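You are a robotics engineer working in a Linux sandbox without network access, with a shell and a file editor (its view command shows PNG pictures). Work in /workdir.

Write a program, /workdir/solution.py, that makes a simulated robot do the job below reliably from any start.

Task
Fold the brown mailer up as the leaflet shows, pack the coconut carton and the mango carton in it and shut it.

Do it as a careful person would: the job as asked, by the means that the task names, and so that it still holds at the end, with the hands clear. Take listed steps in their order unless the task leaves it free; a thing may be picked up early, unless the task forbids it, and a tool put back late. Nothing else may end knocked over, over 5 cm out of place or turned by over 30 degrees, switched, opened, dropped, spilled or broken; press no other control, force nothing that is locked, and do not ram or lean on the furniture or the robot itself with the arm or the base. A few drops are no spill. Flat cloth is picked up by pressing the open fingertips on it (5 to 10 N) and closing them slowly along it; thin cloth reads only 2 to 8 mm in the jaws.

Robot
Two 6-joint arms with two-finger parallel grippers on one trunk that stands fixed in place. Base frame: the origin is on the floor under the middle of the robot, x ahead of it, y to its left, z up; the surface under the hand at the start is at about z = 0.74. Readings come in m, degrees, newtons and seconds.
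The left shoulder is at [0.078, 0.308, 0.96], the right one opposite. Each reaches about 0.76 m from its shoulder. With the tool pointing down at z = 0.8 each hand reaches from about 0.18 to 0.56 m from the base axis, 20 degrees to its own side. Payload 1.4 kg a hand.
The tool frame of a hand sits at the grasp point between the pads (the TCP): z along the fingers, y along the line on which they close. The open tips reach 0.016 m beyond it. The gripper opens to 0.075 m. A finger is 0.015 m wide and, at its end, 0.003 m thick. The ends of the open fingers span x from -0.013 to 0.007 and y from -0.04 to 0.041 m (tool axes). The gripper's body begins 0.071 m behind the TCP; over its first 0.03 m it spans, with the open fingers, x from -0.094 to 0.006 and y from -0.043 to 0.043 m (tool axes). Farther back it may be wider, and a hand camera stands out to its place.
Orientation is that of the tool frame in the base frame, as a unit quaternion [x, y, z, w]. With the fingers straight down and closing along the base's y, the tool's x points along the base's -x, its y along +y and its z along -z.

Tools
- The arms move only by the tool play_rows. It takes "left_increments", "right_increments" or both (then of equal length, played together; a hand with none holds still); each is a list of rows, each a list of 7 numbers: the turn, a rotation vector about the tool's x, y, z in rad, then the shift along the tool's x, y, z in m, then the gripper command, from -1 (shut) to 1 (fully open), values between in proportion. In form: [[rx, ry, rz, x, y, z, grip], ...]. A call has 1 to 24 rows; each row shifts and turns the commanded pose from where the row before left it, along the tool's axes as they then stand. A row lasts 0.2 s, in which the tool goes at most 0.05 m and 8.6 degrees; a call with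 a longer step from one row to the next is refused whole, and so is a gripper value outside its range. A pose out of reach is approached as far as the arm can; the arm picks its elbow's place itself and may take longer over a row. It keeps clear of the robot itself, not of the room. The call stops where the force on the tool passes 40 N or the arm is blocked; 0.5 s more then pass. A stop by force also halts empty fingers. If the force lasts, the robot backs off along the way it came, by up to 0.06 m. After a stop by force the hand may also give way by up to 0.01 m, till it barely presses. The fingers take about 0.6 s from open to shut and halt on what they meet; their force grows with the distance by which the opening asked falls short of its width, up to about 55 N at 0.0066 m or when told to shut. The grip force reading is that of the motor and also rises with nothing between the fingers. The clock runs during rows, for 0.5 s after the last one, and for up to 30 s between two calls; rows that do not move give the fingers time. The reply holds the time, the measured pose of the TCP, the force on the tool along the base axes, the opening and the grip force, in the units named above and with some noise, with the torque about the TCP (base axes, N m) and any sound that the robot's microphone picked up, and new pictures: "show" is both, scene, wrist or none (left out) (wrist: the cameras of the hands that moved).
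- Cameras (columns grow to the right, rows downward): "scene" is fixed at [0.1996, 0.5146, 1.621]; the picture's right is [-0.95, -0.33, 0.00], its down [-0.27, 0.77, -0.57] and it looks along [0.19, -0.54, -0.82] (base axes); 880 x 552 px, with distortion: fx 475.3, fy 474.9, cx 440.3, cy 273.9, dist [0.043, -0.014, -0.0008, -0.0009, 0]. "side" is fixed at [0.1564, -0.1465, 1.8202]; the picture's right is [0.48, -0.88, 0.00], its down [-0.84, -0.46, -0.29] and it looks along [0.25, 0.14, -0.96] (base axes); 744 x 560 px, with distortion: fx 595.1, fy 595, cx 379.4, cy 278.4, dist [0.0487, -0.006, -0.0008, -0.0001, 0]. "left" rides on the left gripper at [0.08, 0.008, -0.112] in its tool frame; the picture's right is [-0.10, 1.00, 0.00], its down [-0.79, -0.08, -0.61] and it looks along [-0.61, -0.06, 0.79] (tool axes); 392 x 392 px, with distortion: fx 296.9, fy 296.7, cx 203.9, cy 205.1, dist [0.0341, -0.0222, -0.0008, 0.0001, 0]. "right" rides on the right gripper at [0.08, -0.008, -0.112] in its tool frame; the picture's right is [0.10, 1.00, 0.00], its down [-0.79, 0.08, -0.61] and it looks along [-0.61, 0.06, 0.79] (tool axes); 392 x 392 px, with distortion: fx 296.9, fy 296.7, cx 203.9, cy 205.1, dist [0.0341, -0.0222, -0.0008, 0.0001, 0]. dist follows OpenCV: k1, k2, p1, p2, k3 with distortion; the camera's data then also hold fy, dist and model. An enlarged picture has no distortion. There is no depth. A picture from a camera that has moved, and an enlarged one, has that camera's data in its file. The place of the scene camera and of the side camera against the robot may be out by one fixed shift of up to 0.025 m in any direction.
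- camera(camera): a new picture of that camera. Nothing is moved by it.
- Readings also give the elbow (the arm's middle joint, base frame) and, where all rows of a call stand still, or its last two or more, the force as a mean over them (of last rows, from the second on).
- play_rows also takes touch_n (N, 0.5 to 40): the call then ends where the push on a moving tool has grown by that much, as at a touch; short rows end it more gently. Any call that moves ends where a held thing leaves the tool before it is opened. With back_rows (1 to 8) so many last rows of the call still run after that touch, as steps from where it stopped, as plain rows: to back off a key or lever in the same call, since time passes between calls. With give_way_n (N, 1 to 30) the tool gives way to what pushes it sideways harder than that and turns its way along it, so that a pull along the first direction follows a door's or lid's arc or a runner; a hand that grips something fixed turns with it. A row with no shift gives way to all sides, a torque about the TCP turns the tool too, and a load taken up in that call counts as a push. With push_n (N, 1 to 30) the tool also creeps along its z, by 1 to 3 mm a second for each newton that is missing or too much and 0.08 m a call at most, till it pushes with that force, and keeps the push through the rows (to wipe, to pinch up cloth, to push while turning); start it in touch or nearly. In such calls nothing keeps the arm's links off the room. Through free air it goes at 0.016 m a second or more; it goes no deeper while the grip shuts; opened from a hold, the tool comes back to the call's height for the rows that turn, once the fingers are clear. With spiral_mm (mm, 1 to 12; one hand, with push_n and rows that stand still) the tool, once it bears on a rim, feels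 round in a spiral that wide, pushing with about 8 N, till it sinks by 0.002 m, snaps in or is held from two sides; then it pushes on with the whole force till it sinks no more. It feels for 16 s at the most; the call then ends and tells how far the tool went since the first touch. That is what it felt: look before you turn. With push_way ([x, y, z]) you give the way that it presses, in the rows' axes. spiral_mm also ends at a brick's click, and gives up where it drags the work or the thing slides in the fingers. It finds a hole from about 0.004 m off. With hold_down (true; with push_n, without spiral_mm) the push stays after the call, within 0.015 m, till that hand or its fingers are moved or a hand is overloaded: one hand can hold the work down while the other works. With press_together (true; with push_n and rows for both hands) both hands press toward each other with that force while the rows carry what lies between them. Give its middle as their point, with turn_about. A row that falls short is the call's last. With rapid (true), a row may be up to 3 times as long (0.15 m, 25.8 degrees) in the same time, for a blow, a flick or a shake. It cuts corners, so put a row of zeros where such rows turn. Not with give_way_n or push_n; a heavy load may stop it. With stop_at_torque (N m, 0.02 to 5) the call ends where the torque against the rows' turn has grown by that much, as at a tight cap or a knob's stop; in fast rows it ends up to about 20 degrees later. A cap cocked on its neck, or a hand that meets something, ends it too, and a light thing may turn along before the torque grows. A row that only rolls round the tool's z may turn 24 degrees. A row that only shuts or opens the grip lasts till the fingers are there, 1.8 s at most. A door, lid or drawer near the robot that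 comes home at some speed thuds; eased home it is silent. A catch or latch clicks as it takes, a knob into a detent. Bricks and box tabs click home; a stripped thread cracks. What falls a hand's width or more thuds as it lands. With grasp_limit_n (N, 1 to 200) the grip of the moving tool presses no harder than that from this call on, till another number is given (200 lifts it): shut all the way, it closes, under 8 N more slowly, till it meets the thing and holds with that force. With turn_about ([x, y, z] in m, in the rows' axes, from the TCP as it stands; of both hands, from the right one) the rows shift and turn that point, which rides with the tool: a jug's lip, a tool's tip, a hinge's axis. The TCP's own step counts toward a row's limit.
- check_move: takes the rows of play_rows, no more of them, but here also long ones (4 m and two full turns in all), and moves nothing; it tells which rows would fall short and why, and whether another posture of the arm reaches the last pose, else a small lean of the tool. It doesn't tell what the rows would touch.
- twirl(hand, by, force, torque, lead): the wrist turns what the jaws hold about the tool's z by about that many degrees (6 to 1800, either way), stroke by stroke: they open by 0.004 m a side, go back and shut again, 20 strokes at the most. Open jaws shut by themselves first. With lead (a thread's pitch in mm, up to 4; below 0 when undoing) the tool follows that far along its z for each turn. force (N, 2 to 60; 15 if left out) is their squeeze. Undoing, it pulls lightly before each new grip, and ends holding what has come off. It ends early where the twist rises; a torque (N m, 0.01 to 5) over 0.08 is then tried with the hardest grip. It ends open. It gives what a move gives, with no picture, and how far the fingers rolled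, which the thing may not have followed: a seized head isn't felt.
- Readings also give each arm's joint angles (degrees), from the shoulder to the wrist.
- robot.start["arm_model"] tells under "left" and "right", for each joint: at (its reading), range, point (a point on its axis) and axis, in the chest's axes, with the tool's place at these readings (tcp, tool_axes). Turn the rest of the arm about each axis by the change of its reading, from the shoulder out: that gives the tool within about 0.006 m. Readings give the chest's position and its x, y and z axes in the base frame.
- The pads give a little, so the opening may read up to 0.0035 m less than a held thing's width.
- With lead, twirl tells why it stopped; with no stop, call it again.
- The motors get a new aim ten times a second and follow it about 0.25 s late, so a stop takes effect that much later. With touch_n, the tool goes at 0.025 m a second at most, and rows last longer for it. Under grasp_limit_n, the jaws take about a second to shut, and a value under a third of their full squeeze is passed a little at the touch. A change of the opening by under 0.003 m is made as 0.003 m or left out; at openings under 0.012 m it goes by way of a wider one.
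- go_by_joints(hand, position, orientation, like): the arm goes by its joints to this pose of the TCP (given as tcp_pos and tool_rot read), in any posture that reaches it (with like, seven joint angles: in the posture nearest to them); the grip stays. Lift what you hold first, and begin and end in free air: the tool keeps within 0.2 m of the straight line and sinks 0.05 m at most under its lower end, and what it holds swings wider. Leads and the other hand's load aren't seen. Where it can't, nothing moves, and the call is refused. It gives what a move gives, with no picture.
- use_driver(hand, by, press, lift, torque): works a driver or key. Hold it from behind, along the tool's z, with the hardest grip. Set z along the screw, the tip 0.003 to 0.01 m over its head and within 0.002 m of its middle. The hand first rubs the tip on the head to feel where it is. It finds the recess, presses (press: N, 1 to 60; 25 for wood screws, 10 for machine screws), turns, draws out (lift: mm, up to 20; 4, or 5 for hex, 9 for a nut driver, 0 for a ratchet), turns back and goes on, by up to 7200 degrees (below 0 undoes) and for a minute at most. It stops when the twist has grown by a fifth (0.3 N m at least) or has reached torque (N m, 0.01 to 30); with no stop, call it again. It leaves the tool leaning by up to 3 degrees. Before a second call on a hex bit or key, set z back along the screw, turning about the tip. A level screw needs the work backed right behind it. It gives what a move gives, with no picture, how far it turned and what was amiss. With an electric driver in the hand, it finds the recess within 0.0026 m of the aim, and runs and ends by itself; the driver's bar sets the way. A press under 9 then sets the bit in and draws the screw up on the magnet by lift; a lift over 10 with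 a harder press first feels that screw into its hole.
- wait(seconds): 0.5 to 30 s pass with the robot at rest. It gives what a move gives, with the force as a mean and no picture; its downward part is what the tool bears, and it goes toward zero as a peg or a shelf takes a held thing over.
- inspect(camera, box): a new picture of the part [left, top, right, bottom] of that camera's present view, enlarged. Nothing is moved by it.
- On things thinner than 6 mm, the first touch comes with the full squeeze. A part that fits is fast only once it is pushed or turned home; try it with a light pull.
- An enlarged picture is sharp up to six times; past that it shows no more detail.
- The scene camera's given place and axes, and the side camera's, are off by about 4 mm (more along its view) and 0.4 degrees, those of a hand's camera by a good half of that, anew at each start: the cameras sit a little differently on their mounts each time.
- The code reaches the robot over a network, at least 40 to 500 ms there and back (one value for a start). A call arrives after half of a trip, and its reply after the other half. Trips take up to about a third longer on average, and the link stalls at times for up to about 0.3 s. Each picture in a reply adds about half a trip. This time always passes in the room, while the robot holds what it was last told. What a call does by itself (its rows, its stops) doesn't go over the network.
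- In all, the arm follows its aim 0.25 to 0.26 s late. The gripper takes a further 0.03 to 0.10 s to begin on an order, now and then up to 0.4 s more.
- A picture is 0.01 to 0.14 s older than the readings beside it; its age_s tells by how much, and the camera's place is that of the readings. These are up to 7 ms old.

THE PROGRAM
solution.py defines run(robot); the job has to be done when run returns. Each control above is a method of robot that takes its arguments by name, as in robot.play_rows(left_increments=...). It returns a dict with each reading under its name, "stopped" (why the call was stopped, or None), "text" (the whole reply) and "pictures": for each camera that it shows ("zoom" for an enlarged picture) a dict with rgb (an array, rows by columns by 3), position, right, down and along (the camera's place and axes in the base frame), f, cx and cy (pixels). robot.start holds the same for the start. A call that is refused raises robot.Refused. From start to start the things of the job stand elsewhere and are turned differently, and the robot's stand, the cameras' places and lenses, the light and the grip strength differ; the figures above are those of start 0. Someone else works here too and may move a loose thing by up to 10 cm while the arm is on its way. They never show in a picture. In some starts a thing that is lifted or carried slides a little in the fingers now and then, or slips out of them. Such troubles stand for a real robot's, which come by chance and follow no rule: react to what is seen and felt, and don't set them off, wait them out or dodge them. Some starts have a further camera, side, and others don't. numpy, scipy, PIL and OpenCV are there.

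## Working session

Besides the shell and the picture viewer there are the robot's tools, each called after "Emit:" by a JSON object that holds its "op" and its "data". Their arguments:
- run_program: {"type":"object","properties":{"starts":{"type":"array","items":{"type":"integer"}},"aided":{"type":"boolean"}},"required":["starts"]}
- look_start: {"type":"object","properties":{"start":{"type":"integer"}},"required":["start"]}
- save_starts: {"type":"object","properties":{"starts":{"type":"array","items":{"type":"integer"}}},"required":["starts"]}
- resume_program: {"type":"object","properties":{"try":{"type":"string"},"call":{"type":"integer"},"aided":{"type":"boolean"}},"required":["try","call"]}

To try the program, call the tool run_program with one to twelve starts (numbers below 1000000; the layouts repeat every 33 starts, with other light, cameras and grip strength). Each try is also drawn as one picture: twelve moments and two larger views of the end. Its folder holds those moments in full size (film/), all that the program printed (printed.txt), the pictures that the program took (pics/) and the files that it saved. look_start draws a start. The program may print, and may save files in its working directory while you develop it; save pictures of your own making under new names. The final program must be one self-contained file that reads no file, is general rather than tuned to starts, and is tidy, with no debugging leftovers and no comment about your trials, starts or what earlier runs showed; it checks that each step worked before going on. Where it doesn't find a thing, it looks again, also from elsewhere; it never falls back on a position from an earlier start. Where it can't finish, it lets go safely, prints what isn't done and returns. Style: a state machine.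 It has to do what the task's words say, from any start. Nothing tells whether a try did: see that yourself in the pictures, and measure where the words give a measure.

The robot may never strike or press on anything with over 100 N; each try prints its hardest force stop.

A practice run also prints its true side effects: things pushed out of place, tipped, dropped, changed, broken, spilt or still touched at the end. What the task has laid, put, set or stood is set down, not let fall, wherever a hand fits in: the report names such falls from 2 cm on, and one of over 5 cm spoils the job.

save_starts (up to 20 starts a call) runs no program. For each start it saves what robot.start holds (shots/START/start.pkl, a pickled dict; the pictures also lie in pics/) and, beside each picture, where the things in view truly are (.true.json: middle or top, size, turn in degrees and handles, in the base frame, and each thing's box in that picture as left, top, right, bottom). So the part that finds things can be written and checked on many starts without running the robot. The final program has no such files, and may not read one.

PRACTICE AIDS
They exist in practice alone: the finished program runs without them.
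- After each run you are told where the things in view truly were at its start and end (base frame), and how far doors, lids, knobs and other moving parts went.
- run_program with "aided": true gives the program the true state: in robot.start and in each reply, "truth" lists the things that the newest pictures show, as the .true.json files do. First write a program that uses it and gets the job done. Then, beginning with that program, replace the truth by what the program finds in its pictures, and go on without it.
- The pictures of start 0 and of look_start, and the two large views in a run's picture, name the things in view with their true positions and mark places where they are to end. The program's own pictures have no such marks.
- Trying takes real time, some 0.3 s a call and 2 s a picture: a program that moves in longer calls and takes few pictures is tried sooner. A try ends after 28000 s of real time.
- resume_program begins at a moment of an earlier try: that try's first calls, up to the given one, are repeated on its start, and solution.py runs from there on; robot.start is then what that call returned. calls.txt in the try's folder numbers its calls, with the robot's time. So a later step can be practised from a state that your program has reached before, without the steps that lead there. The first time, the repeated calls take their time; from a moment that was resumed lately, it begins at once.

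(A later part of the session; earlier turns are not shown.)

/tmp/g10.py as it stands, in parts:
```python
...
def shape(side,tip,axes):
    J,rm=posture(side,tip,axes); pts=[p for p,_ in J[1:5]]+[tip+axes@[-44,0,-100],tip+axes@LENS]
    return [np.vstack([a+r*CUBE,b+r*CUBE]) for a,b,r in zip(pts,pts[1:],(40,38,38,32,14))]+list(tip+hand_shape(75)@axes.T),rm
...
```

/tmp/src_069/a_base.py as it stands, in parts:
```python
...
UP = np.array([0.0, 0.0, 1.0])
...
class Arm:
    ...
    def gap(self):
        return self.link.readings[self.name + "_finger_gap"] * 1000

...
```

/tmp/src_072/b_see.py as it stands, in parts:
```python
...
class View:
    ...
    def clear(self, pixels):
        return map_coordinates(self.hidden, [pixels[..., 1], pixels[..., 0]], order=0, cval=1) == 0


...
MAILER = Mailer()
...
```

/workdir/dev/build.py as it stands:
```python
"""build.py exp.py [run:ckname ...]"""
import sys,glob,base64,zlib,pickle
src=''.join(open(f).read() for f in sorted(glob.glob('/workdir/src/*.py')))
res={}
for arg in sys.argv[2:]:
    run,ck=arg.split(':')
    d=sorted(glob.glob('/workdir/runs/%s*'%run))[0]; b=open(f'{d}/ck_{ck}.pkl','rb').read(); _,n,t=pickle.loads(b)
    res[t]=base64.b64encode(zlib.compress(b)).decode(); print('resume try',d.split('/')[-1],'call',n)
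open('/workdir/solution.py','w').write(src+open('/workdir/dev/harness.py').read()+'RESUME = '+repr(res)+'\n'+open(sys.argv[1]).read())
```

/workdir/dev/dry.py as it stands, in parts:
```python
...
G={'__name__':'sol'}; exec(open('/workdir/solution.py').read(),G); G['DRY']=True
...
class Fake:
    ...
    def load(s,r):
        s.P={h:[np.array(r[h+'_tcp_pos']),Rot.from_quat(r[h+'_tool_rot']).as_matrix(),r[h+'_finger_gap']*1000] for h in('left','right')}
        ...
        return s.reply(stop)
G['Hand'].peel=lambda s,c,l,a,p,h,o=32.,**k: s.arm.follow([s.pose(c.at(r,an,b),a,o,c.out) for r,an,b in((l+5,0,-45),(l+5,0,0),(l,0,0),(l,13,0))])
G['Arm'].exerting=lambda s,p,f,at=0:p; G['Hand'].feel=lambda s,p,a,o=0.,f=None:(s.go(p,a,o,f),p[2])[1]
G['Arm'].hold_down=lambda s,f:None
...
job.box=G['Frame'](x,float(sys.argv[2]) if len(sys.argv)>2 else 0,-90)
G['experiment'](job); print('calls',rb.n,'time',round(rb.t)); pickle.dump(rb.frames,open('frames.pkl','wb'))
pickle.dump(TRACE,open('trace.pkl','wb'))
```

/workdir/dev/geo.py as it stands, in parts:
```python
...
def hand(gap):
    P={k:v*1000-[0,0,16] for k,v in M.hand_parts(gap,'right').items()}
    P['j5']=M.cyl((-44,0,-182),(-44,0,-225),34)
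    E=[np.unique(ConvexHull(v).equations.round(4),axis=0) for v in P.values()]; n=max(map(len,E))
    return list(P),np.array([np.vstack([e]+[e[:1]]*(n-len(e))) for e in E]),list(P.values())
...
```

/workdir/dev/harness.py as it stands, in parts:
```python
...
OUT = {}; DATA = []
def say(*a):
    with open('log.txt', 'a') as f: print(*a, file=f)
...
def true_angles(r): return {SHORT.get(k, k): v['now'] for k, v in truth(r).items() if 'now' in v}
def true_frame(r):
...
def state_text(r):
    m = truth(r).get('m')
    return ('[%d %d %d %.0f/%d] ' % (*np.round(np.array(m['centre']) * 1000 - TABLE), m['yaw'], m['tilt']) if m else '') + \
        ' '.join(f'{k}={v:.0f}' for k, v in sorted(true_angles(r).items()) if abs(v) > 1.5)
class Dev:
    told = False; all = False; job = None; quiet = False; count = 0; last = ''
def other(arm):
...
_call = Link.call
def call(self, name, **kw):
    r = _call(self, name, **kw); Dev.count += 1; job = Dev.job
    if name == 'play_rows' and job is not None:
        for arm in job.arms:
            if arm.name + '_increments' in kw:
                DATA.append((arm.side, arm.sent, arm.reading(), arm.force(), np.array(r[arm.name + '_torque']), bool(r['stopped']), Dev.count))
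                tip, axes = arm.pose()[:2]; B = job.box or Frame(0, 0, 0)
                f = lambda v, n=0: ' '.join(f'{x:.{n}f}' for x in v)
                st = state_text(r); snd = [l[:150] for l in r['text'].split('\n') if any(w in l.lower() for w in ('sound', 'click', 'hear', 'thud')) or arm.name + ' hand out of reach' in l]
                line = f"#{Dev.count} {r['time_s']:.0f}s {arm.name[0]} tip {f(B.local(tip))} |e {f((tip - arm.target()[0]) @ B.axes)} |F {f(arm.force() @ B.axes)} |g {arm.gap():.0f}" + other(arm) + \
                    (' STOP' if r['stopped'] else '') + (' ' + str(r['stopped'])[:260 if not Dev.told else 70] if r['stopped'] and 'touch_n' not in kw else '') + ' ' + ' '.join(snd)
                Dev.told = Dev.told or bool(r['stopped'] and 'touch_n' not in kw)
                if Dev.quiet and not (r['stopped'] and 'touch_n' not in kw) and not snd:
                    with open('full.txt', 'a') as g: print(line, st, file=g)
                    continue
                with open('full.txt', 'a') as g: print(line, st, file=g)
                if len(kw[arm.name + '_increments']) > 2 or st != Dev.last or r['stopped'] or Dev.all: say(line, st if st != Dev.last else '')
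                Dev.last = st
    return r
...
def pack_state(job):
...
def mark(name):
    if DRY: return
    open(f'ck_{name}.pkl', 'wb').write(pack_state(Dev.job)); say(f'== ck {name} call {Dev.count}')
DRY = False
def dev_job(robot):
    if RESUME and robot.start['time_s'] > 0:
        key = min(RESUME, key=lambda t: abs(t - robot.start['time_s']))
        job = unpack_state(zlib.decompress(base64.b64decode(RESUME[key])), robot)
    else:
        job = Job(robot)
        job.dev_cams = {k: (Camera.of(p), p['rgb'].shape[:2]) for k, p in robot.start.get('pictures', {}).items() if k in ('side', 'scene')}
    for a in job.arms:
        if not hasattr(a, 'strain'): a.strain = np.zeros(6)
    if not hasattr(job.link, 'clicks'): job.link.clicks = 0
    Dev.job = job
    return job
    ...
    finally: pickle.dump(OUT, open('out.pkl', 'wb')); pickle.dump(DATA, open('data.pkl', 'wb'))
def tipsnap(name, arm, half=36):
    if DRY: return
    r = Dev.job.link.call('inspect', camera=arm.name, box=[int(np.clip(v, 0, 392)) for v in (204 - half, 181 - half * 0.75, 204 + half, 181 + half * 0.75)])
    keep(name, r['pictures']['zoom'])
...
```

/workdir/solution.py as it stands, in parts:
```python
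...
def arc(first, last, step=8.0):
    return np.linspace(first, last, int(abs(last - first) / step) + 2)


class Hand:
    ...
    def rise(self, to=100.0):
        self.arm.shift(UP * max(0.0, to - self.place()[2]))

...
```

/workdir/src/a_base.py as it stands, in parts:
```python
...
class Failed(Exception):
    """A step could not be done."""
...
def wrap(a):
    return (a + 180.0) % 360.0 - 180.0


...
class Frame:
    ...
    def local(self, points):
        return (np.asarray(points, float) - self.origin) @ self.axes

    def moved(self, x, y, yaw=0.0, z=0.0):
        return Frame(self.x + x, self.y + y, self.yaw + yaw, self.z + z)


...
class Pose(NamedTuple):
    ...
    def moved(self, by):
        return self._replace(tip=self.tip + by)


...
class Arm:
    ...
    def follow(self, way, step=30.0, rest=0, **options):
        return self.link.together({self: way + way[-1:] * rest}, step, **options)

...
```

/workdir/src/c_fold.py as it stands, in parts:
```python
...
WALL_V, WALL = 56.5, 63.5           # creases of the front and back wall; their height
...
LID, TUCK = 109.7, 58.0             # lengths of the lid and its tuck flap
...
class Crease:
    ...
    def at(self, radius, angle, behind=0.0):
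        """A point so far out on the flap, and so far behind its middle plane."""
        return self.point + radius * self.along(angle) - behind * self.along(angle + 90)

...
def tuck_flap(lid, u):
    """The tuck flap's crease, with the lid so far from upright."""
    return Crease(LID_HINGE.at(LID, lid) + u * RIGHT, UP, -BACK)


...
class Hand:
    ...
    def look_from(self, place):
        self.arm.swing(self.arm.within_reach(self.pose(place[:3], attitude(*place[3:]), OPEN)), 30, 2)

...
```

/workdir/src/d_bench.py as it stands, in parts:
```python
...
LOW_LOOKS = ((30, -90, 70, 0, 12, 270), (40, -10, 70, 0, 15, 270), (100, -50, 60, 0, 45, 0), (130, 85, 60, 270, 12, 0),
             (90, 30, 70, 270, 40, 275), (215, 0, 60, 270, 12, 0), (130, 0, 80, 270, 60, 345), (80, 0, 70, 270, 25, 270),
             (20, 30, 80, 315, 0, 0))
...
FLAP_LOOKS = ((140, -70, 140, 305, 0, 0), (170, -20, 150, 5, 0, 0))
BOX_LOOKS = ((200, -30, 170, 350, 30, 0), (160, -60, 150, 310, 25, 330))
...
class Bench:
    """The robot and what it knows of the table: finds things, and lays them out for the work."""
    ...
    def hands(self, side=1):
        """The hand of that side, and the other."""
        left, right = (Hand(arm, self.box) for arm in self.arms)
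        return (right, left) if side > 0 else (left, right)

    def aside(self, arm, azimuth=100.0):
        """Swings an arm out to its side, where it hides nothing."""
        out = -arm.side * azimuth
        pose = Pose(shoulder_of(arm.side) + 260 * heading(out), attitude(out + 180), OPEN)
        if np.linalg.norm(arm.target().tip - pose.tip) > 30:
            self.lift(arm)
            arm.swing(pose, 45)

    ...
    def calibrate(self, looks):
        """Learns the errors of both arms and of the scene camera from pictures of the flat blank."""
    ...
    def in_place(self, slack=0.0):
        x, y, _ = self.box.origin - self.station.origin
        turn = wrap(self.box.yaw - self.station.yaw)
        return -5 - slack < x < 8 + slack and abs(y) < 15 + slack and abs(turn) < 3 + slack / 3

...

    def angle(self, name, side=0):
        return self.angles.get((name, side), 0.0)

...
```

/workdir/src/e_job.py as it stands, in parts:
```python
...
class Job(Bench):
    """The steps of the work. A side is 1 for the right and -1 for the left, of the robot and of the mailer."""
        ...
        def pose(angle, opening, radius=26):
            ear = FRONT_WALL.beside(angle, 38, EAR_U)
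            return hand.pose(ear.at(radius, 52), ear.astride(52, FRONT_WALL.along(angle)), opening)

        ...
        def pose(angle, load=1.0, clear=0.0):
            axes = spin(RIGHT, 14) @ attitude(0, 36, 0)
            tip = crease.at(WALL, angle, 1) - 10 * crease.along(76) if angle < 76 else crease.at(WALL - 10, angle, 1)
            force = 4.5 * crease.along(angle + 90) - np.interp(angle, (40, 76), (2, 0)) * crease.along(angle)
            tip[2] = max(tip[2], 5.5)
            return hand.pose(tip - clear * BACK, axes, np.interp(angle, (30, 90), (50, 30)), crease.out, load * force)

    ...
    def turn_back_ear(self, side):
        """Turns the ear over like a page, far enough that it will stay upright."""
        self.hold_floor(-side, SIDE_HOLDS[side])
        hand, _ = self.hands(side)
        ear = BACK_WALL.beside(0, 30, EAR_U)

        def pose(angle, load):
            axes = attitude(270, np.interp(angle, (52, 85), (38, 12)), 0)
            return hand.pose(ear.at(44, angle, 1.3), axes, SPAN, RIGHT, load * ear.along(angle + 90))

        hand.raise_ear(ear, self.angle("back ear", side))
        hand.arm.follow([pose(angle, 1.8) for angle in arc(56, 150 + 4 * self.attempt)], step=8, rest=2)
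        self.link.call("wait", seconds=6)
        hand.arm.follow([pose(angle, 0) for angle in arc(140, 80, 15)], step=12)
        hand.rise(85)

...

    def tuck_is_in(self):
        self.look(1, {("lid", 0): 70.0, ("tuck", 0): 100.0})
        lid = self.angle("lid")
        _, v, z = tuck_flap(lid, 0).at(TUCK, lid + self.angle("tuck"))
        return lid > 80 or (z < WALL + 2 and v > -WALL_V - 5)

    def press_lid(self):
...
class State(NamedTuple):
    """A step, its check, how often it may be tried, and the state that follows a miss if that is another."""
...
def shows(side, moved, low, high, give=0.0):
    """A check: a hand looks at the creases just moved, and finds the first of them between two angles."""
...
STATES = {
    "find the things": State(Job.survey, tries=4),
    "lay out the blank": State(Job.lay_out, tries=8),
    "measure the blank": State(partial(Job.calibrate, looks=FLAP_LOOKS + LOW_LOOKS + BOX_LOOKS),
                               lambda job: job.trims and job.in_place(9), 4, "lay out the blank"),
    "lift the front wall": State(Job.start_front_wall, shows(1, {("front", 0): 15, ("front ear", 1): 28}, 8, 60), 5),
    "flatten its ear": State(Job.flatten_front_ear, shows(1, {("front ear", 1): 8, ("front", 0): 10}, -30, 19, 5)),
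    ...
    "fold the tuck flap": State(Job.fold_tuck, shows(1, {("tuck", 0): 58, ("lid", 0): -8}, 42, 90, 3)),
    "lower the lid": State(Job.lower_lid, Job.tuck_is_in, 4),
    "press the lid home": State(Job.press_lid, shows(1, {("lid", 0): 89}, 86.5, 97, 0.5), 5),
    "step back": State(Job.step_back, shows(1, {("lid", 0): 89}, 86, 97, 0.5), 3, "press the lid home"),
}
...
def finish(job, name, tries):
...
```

```bash
cd /workdir; python - <<'EOF'
p='/workdir/src/e_job.py'; s=open(p).read()
s=s.replace('''    "measure the blank": State(partial(Job.calibrate, looks=FLAP_LOOKS + LOW_LOOKS + BOX_LOOKS),
                               lambda job: job.trims and job.in_place(9), 4, "lay out the blank"),
''','''    "measure the blank": State(Job.measure, None, 4, "lay out the blank"),
''')
s=s.replace('''    def tuck_is_in(self):
        self.look(1, {("lid", 0): 70.0, ("tuck", 0): 100.0})
        lid = self.angle("lid")
        _, v, z = tuck_flap(lid, 0).at(TUCK, lid + self.angle("tuck"))
        return lid > 80 or (z < WALL + 2 and v > -WALL_V - 5)
''','''    def lid_is_down(self, least):
        """Tells whether the lid has come down to an angle, with its tuck flap behind the front wall."""
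        expected = max(least, 70.0)
        self.look(1, {("lid", 0): expected, ("tuck", 0): 173 - expected})
        lid = self.angle("lid")
        _, v, z = tuck_flap(lid, 0).at(TUCK, lid + self.angle("tuck"))
        return lid > least and z < WALL + 2 and v > -WALL_V - 3.5
''')
s=s.replace('''State(Job.lower_lid, Job.tuck_is_in, 4)''','''State(Job.lower_lid, partial(Job.lid_is_down, least=57), 4)''')
s=s.replace('''State(Job.press_lid, shows(1, {("lid", 0): 89}, 86.5, 97, 0.5), 5)''','''State(Job.press_lid, partial(Job.lid_is_down, least=86.5), 5)''')
s=s.replace('''State(Job.step_back, shows(1, {("lid", 0): 89}, 86, 97, 0.5), 3,''','''State(Job.step_back, partial(Job.lid_is_down, least=86), 3,''')
open(p,'w').write(s)
p='/workdir/src/d_bench.py'; s=open(p).read()
s=s.replace('''    def angle(self, name, side=0):''','''    def measure(self):
        """Calibrates again at the station, in the postures of the work."""
        self.calibrate(FLAP_LOOKS + LOW_LOOKS + BOX_LOOKS)
        if not self.in_place(9):
            raise Failed("the mailer isn't in its place")

    def angle(self, name, side=0):''')
open(p,'w').write(s)

p='/workdir/dev/harness.py'; s=open(p).read()
s=s[:s.index('def tipsnap')]
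s=s.replace('''        job = Job(robot)
''','''        job = Job(robot); job.dev_state, job.dev_tries, job.dev_off = next(iter(STATES)), {}, (0, 0, 0)
''')
s=s.replace('''    for a in job.arms:
        if not hasattr(a, 'strain'): a.strain = np.zeros(6)
    if not hasattr(job.link, 'clicks'): job.link.clicks = 0
''','')
s=s.replace("    r = _call(self, name, **kw); Dev.count += 1; job = Dev.job\n","    Dev.count += 1; r = _call(self, name, **kw); job = Dev.job\n")
s=s.replace("told = False; all = False; job = None; quiet = False;","told = True; all = False; job = None; quiet = True; stop = None; seen = {}; views = [];")
s+='''def spy(cls, name, after):
    f = getattr(cls, name)
    def g(self, *a, **k):
        r = f(self, *a, **k); after(self, r, *a); return r
    setattr(cls, name, g)
def short(key): return {'outer': 'out', 'rim': 'top', 'inner': 'in', 'front ear': 'fe', 'back ear': 'be', 'wing': 'w'}.get(key[0], key[0]) + ' RL'[key[1]].strip()
def frame_off(job):
    t = true_frame(job.link.readings)
    return t and (job.box.x - t.x, job.box.y - t.y, wrap(job.box.yaw - t.yaw))
def calibrated(job, r, *a):
    job.dev_off = frame_off(job) or (0, 0, 0)
    say('  calibrated', ''.join(ADD), '[%.0f %.0f %.1f]' % (job.box.x, job.box.y, job.box.yaw), 'minus truth %.1f %.1f %.1f' % job.dev_off); ADD.clear()
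ADD = []
spy(Calibration, 'add', lambda s, r, *a: ADD.append('01'[r]))
spy(Bench, 'calibrate', calibrated)
spy(Bench, 'survey', lambda j, r: say('  near', j.table.near, 'station', j.station.x))
spy(Bench, 'take', lambda s, r, n, g: say('  took', n, s.load.arm.name, r, 'gap %.1f' % s.load.arm.gap()))
_view, _look, _advance, _recover, _read, _find = Bench.view, Bench.look, advance, Job.recover, read_mailer, find
def view(self, camera, trim=0.0):
    v = _view(self, camera, trim); Dev.seen.update(true_angles(self.link.readings)); Dev.views.append(v); Dev.frame = true_frame(self.link.readings); return v
def plain(v): return dict(rgb=v.rgb, hidden=np.packbits(v.hidden), origin=v.camera.origin, axes=v.camera.axes, lens=v.camera.lens)
def read_mailer(*a):
    r = _read(*a); Dev.agree.append(r[2]); return r
def find(view, shape, *a):
    r = _find(view, shape, *a)
    if shape is not MAILER and Dev.job.dev_state.startswith('pack') and a[1].z > 0:
        say('  found', shape.name, Dev.job.box.local(r[0].origin), 'yaw %.0f agree %.2f' % (wrap(r[0].yaw - Dev.job.box.yaw), r[1]))
        OUT[f'{Dev.count}_inside'] = dict(views=[plain(view)], frame=(Dev.job.box.x, Dev.job.box.y, Dev.job.box.yaw), name=shape.name, angles=dict(Dev.job.angles))
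    return r
def look(self, side, moved):
    Dev.seen, Dev.views, Dev.agree, before, t0 = {}, [], [], ((self.box.x, self.box.y, self.box.yaw), dict(self.angles)), _time.process_time()
    try: _look(self, side, moved)
    finally:
        if len(Dev.views) >= 2:
            t = Dev.frame; off = t and np.array([self.box.x - t.x, self.box.y - t.y, wrap(self.box.yaw - t.yaw)]) - self.dev_off
            OUT[f'{Dev.count}_{self.dev_state}'] = dict(views=[plain(v) for v in Dev.views[-2:]], side=side, before=before, moved=moved, frame=(self.box.x, self.box.y, self.box.yaw),
                angles=dict(self.angles), truth=dict(Dev.seen), true_frame=t and tuple(np.array([t.x, t.y, t.yaw]) + self.dev_off))
            keys = list(moved) + [k for k in MAILER.panels if k not in moved and abs(Dev.seen.get(short(k), self.angle(*k)) - self.angle(*k)) > 6]
            say('  look', ' RL'[side], '[%.0f %.0f %.0f]' % (self.box.x, self.box.y, self.box.yaw), 'off %.0f %.0f %.1f' % tuple(off) if t else '', 'a%.2f' % max(Dev.agree, default=0) + '!' * (len(Dev.agree) > 1),
                ' '.join(('' if k in moved else '*') + f"{short(k)}={self.angle(*k):.0f}/" + ('%.0f' % Dev.seen[short(k)] if short(k) in Dev.seen else '?') for k in keys), '%.0fs' % (_time.process_time() - t0) * (_time.process_time() - t0 > 12))
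def recover(self):
    import sys
    say('  TROUBLE', str(sys.exc_info()[1])[:110], '#%d' % Dev.count); _recover(self)
def advance(job, name, tries):
    job.dev_state, job.dev_tries = name, dict(tries); n = list(STATES).index(name)
    if not DRY: open(f'ck_{n}' + (f'.{tries[name]}' if tries[name] else '') + '.pkl', 'wb').write(pack_state(job))
    if Dev.stop in (name, n): return None
    line = f"{n} {name}{' (again)' * bool(tries[name])} #{Dev.count} {job.link.readings['time_s']:.0f}s"
    say(line); print(line, file=open('full.txt', 'a'))
    if DRY: mark(name)
    nxt = _advance(job, name, tries)
    if nxt is None: say('DONE', '%.0fs' % job.link.readings['time_s'], state_text(job.link.readings))
    return nxt
Bench.view, Bench.look, Job.recover = view, look, recover
def print(*a, _print=print, **k):
    if k: _print(*a, **k)
    elif a[0] == 'Not done:': say('GAVE UP')
def experiment(job):
    finish(job, job.dev_state, Counter(job.dev_tries))
'''
open(p,'w').write(s)

p='/workdir/dev/dry.py'; s=open(p).read()
i=s.index("G['Hand'].peel="); j=s.index("G['Arm'].exerting")
s=s[:i]+"G['Hand'].peel=lambda s,c,l,p,h: s.arm.follow([s.pose(c.at(r,an,b),G['PEEL_AXES'],32,c.out) for r,an,b in((l-10,0,-100),(l+5,0,-45),(l+5,0,0),(l,0,0),(l,13,0))])\n"+s[j:]
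s=s.replace("G['experiment'](job);","""def look(s,side,moved):
    for place in G['BOX_LOOKS' if s.angle('inner',-1)>75 else 'FLAP_LOOKS']: s.hands(side)[0].look_from(place)
    s.angles.update({k:v+3*(v==86.5 or v==86) for k,v in moved.items() if v is not None})
G['Bench'].look=look
bear=G['Job'].bear_on_side
def b(s,h,f,*a): bear(s,h,f,*a); s.link.clicks+=2*(f>20)
G['Job'].bear_on_side=b; G['Bench'].view=lambda s,c,t=0:None; G['Bench'].check_load=lambda s:None
G['Bench'].spot_carton=lambda *a,**k:True; G['fit']=lambda *a,**k:(0,0,1); G['find']=lambda v,s,a,f,*r:(f,1)
class T:
    room=margin=lambda s,p:99
job.table=T(); job.station=job.box; job.cartons={'coconut':G['Frame'](460,380,170),'mango':G['Frame'](540,-400,30)}
job.dev_state='lift the front wall'
for a in job.arms: job.aside(a)
G['experiment'](job); print(open('log.txt').read()[-400:]);""")
open(p,'w').write(s)
EOF
echo > /tmp/none.py; python dev/build.py /tmp/none.py; time python dev/dry.py 2>&1 | cut -c1-170 | awk '/^--/{h=$0;n=0;next} {if(h){print h;h=""}; if(n++<3)print}' | head -70
```

```text
-- bend the right side
call 80 ['r'] {'TABLE': (1, 'f-1_1')}
call 81 ['r'] {'TABLE': (3, 'f-1_1')}
-- turn up the left back ear
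call 114 ['l'] {'HANDS': (11, ('f-1_4', 'j5'))}
call 123 ['l'] {'HANDS': (3, ('f-1_4', 'j5'))}
-- raise the back wall
call 142 ['l'] {'HANDS': (11, ('body', 'j5'))}
-- bend the left side
call 196 ['l'] {'TABLE': (1, 'f+1_1')}
call 197 ['l'] {'TABLE': (3, 'f+1_1')}
-- roll in the left side
call 216 ['l'] {'HANDS': (11, ('j5', 'j5'))}
call 217 ['l'] {'HANDS': (10, ('j5', 'j5'))}
-- step back

15 bend the left side #199 460s
16 roll in the left side #215 498s
real	0m20.708s
user	0m20.711s
sys	0m0.108s
```

```bash
cd /workdir; grep -n "j5\|j4\|j6" dev/model.py | head; sed -n 1,200p dev/model.py | grep -n "def arm_parts" -A32 | cut -c1-200
```

```text
30:    P['upper']=cyl(S,E,0.038); P['fore']=cyl(E,J,0.036); P['j4']=cyl(J-l*0.036,J+l*0.036,0.036)
31:    P['j5']=cyl(W+a5*0.03,W+a5*0.10,0.032); P['j45']=cyl(J,W+a5*0.06,0.03)
23:def arm_parts(h,p,R,gap):
24-    P={k:p+v@R.T for k,v in hand_parts(gap,h).items()}
25-    q,room=ik(h,p,R); sg=SIDE[h]
26-    a=np.radians(-sg*q[0]); e=np.array([np.cos(a),np.sin(a),0]); l=np.array([-e[1],e[0],0]); Z=np.array([0,0,1.])
27-    d=lambda ang: e*np.sin(np.radians(ang))+Z*np.cos(np.radians(ang))
28-    S=np.array([0.06,0.3*sg,0.96])+0.02*e; E=S+0.264*d(q[1]); J=E+0.2522*d(q[1]+q[2]-13.77)
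29-    n=d(q[1]+q[2]+q[3]); W=J+0.074*n; a5=d(q[1]+q[2]+q[3]-90)
30-    P['upper']=cyl(S,E,0.038); P['fore']=cyl(E,J,0.036); P['j4']=cyl(J-l*0.036,J+l*0.036,0.036)
31-    P['j5']=cyl(W+a5*0.03,W+a5*0.10,0.032); P['j45']=cyl(J,W+a5*0.06,0.03)
32-    return P
33-T=2.6
34-def mir(pts): return [(-x,y) for x,y in pts]
35-# name: parent, hinge point, axis, outline (flat, mm)
36-def panels():
37-    D={'base':(None,None,None,[(-93,-56.5),(93,-56.5),(93,56.5),(-93,56.5)]),
38-    'front':('base',(0,-56.5),(-1,0),[(-91,-56.5),(-91,-120),(91,-120),(91,-56.5)]),
39-    'back':('base',(0,56.5),(1,0),[(-91,56.5),(91,56.5),(91,119.5),(-91,119.5)]),
40-    'lid':('back',(0,119.5),(1,0),[(-83,119.5),(83,119.5),(83,229),(-83,229)]),
41-    'tuck':('lid',(0,229),(1,0),[(-78,229),(78,229),(78,266),(72,280),(58,286),(-58,286),(-72,280),(-78,266)])}
42-    for n,sg in(('R',1),('L',-1)):
43-        f=(lambda p:p) if sg>0 else mir
44-        D['out'+n]=('base',(93*sg,0),(0,-sg),f([(93,-58),(156.5,-58),(156.5,58),(93,58)]))
45-        D['top'+n]=('out'+n,(156.5*sg,0),(0,-sg),f([(156.5,-54),(163,-54),(163,54),(156.5,54)]))
46-        D['in'+n]=('top'+n,(163*sg,0),(0,-sg),f([(163,-54),(224.5,-51),(224.5,51),(163,54)]))
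47-        D['fe'+n]=('front',(89.5*sg,0),(0,-sg),f([(89.5,-60),(89.5,-118),(118,-116),(142.5,-101),(142.5,-64),(139,-60)]))
48-        D['be'+n]=('back',(89.5*sg,0),(0,-sg),f([(89.5,60),(139,60),(142.5,64),(142.5,101),(118,116),(89.5,118)]))
49-        D['w'+n]=('lid',(82*sg,0),(0,-sg),f([(82,122),(96,125),(110,134),(124,149),(136.5,169),(136.5,204),(82,223)]))
50-    return D
51-PAN=panels()
52-def card_frames(ang):
53-    F={}
54-    for n,(par,hp,ax,_) in PAN.items():
55-        if par is None: F[n]=(np.eye(3),np.zeros(3)); continue
```

```bash
cd /workdir; python - <<'EOF'
p='/workdir/src/e_job.py'; s=open(p).read()
s=s.replace('''arc(140, 80, 15)], step=12)
        hand.rise(85)''','''arc(140, 80, 15)], step=12)
        hand.rise(70)''')
open(p,'w').write(s)
EOF
python dev/build.py /tmp/none.py; python -m pyflakes solution.py 2>/dev/null | head
```

```text
(no output)
```

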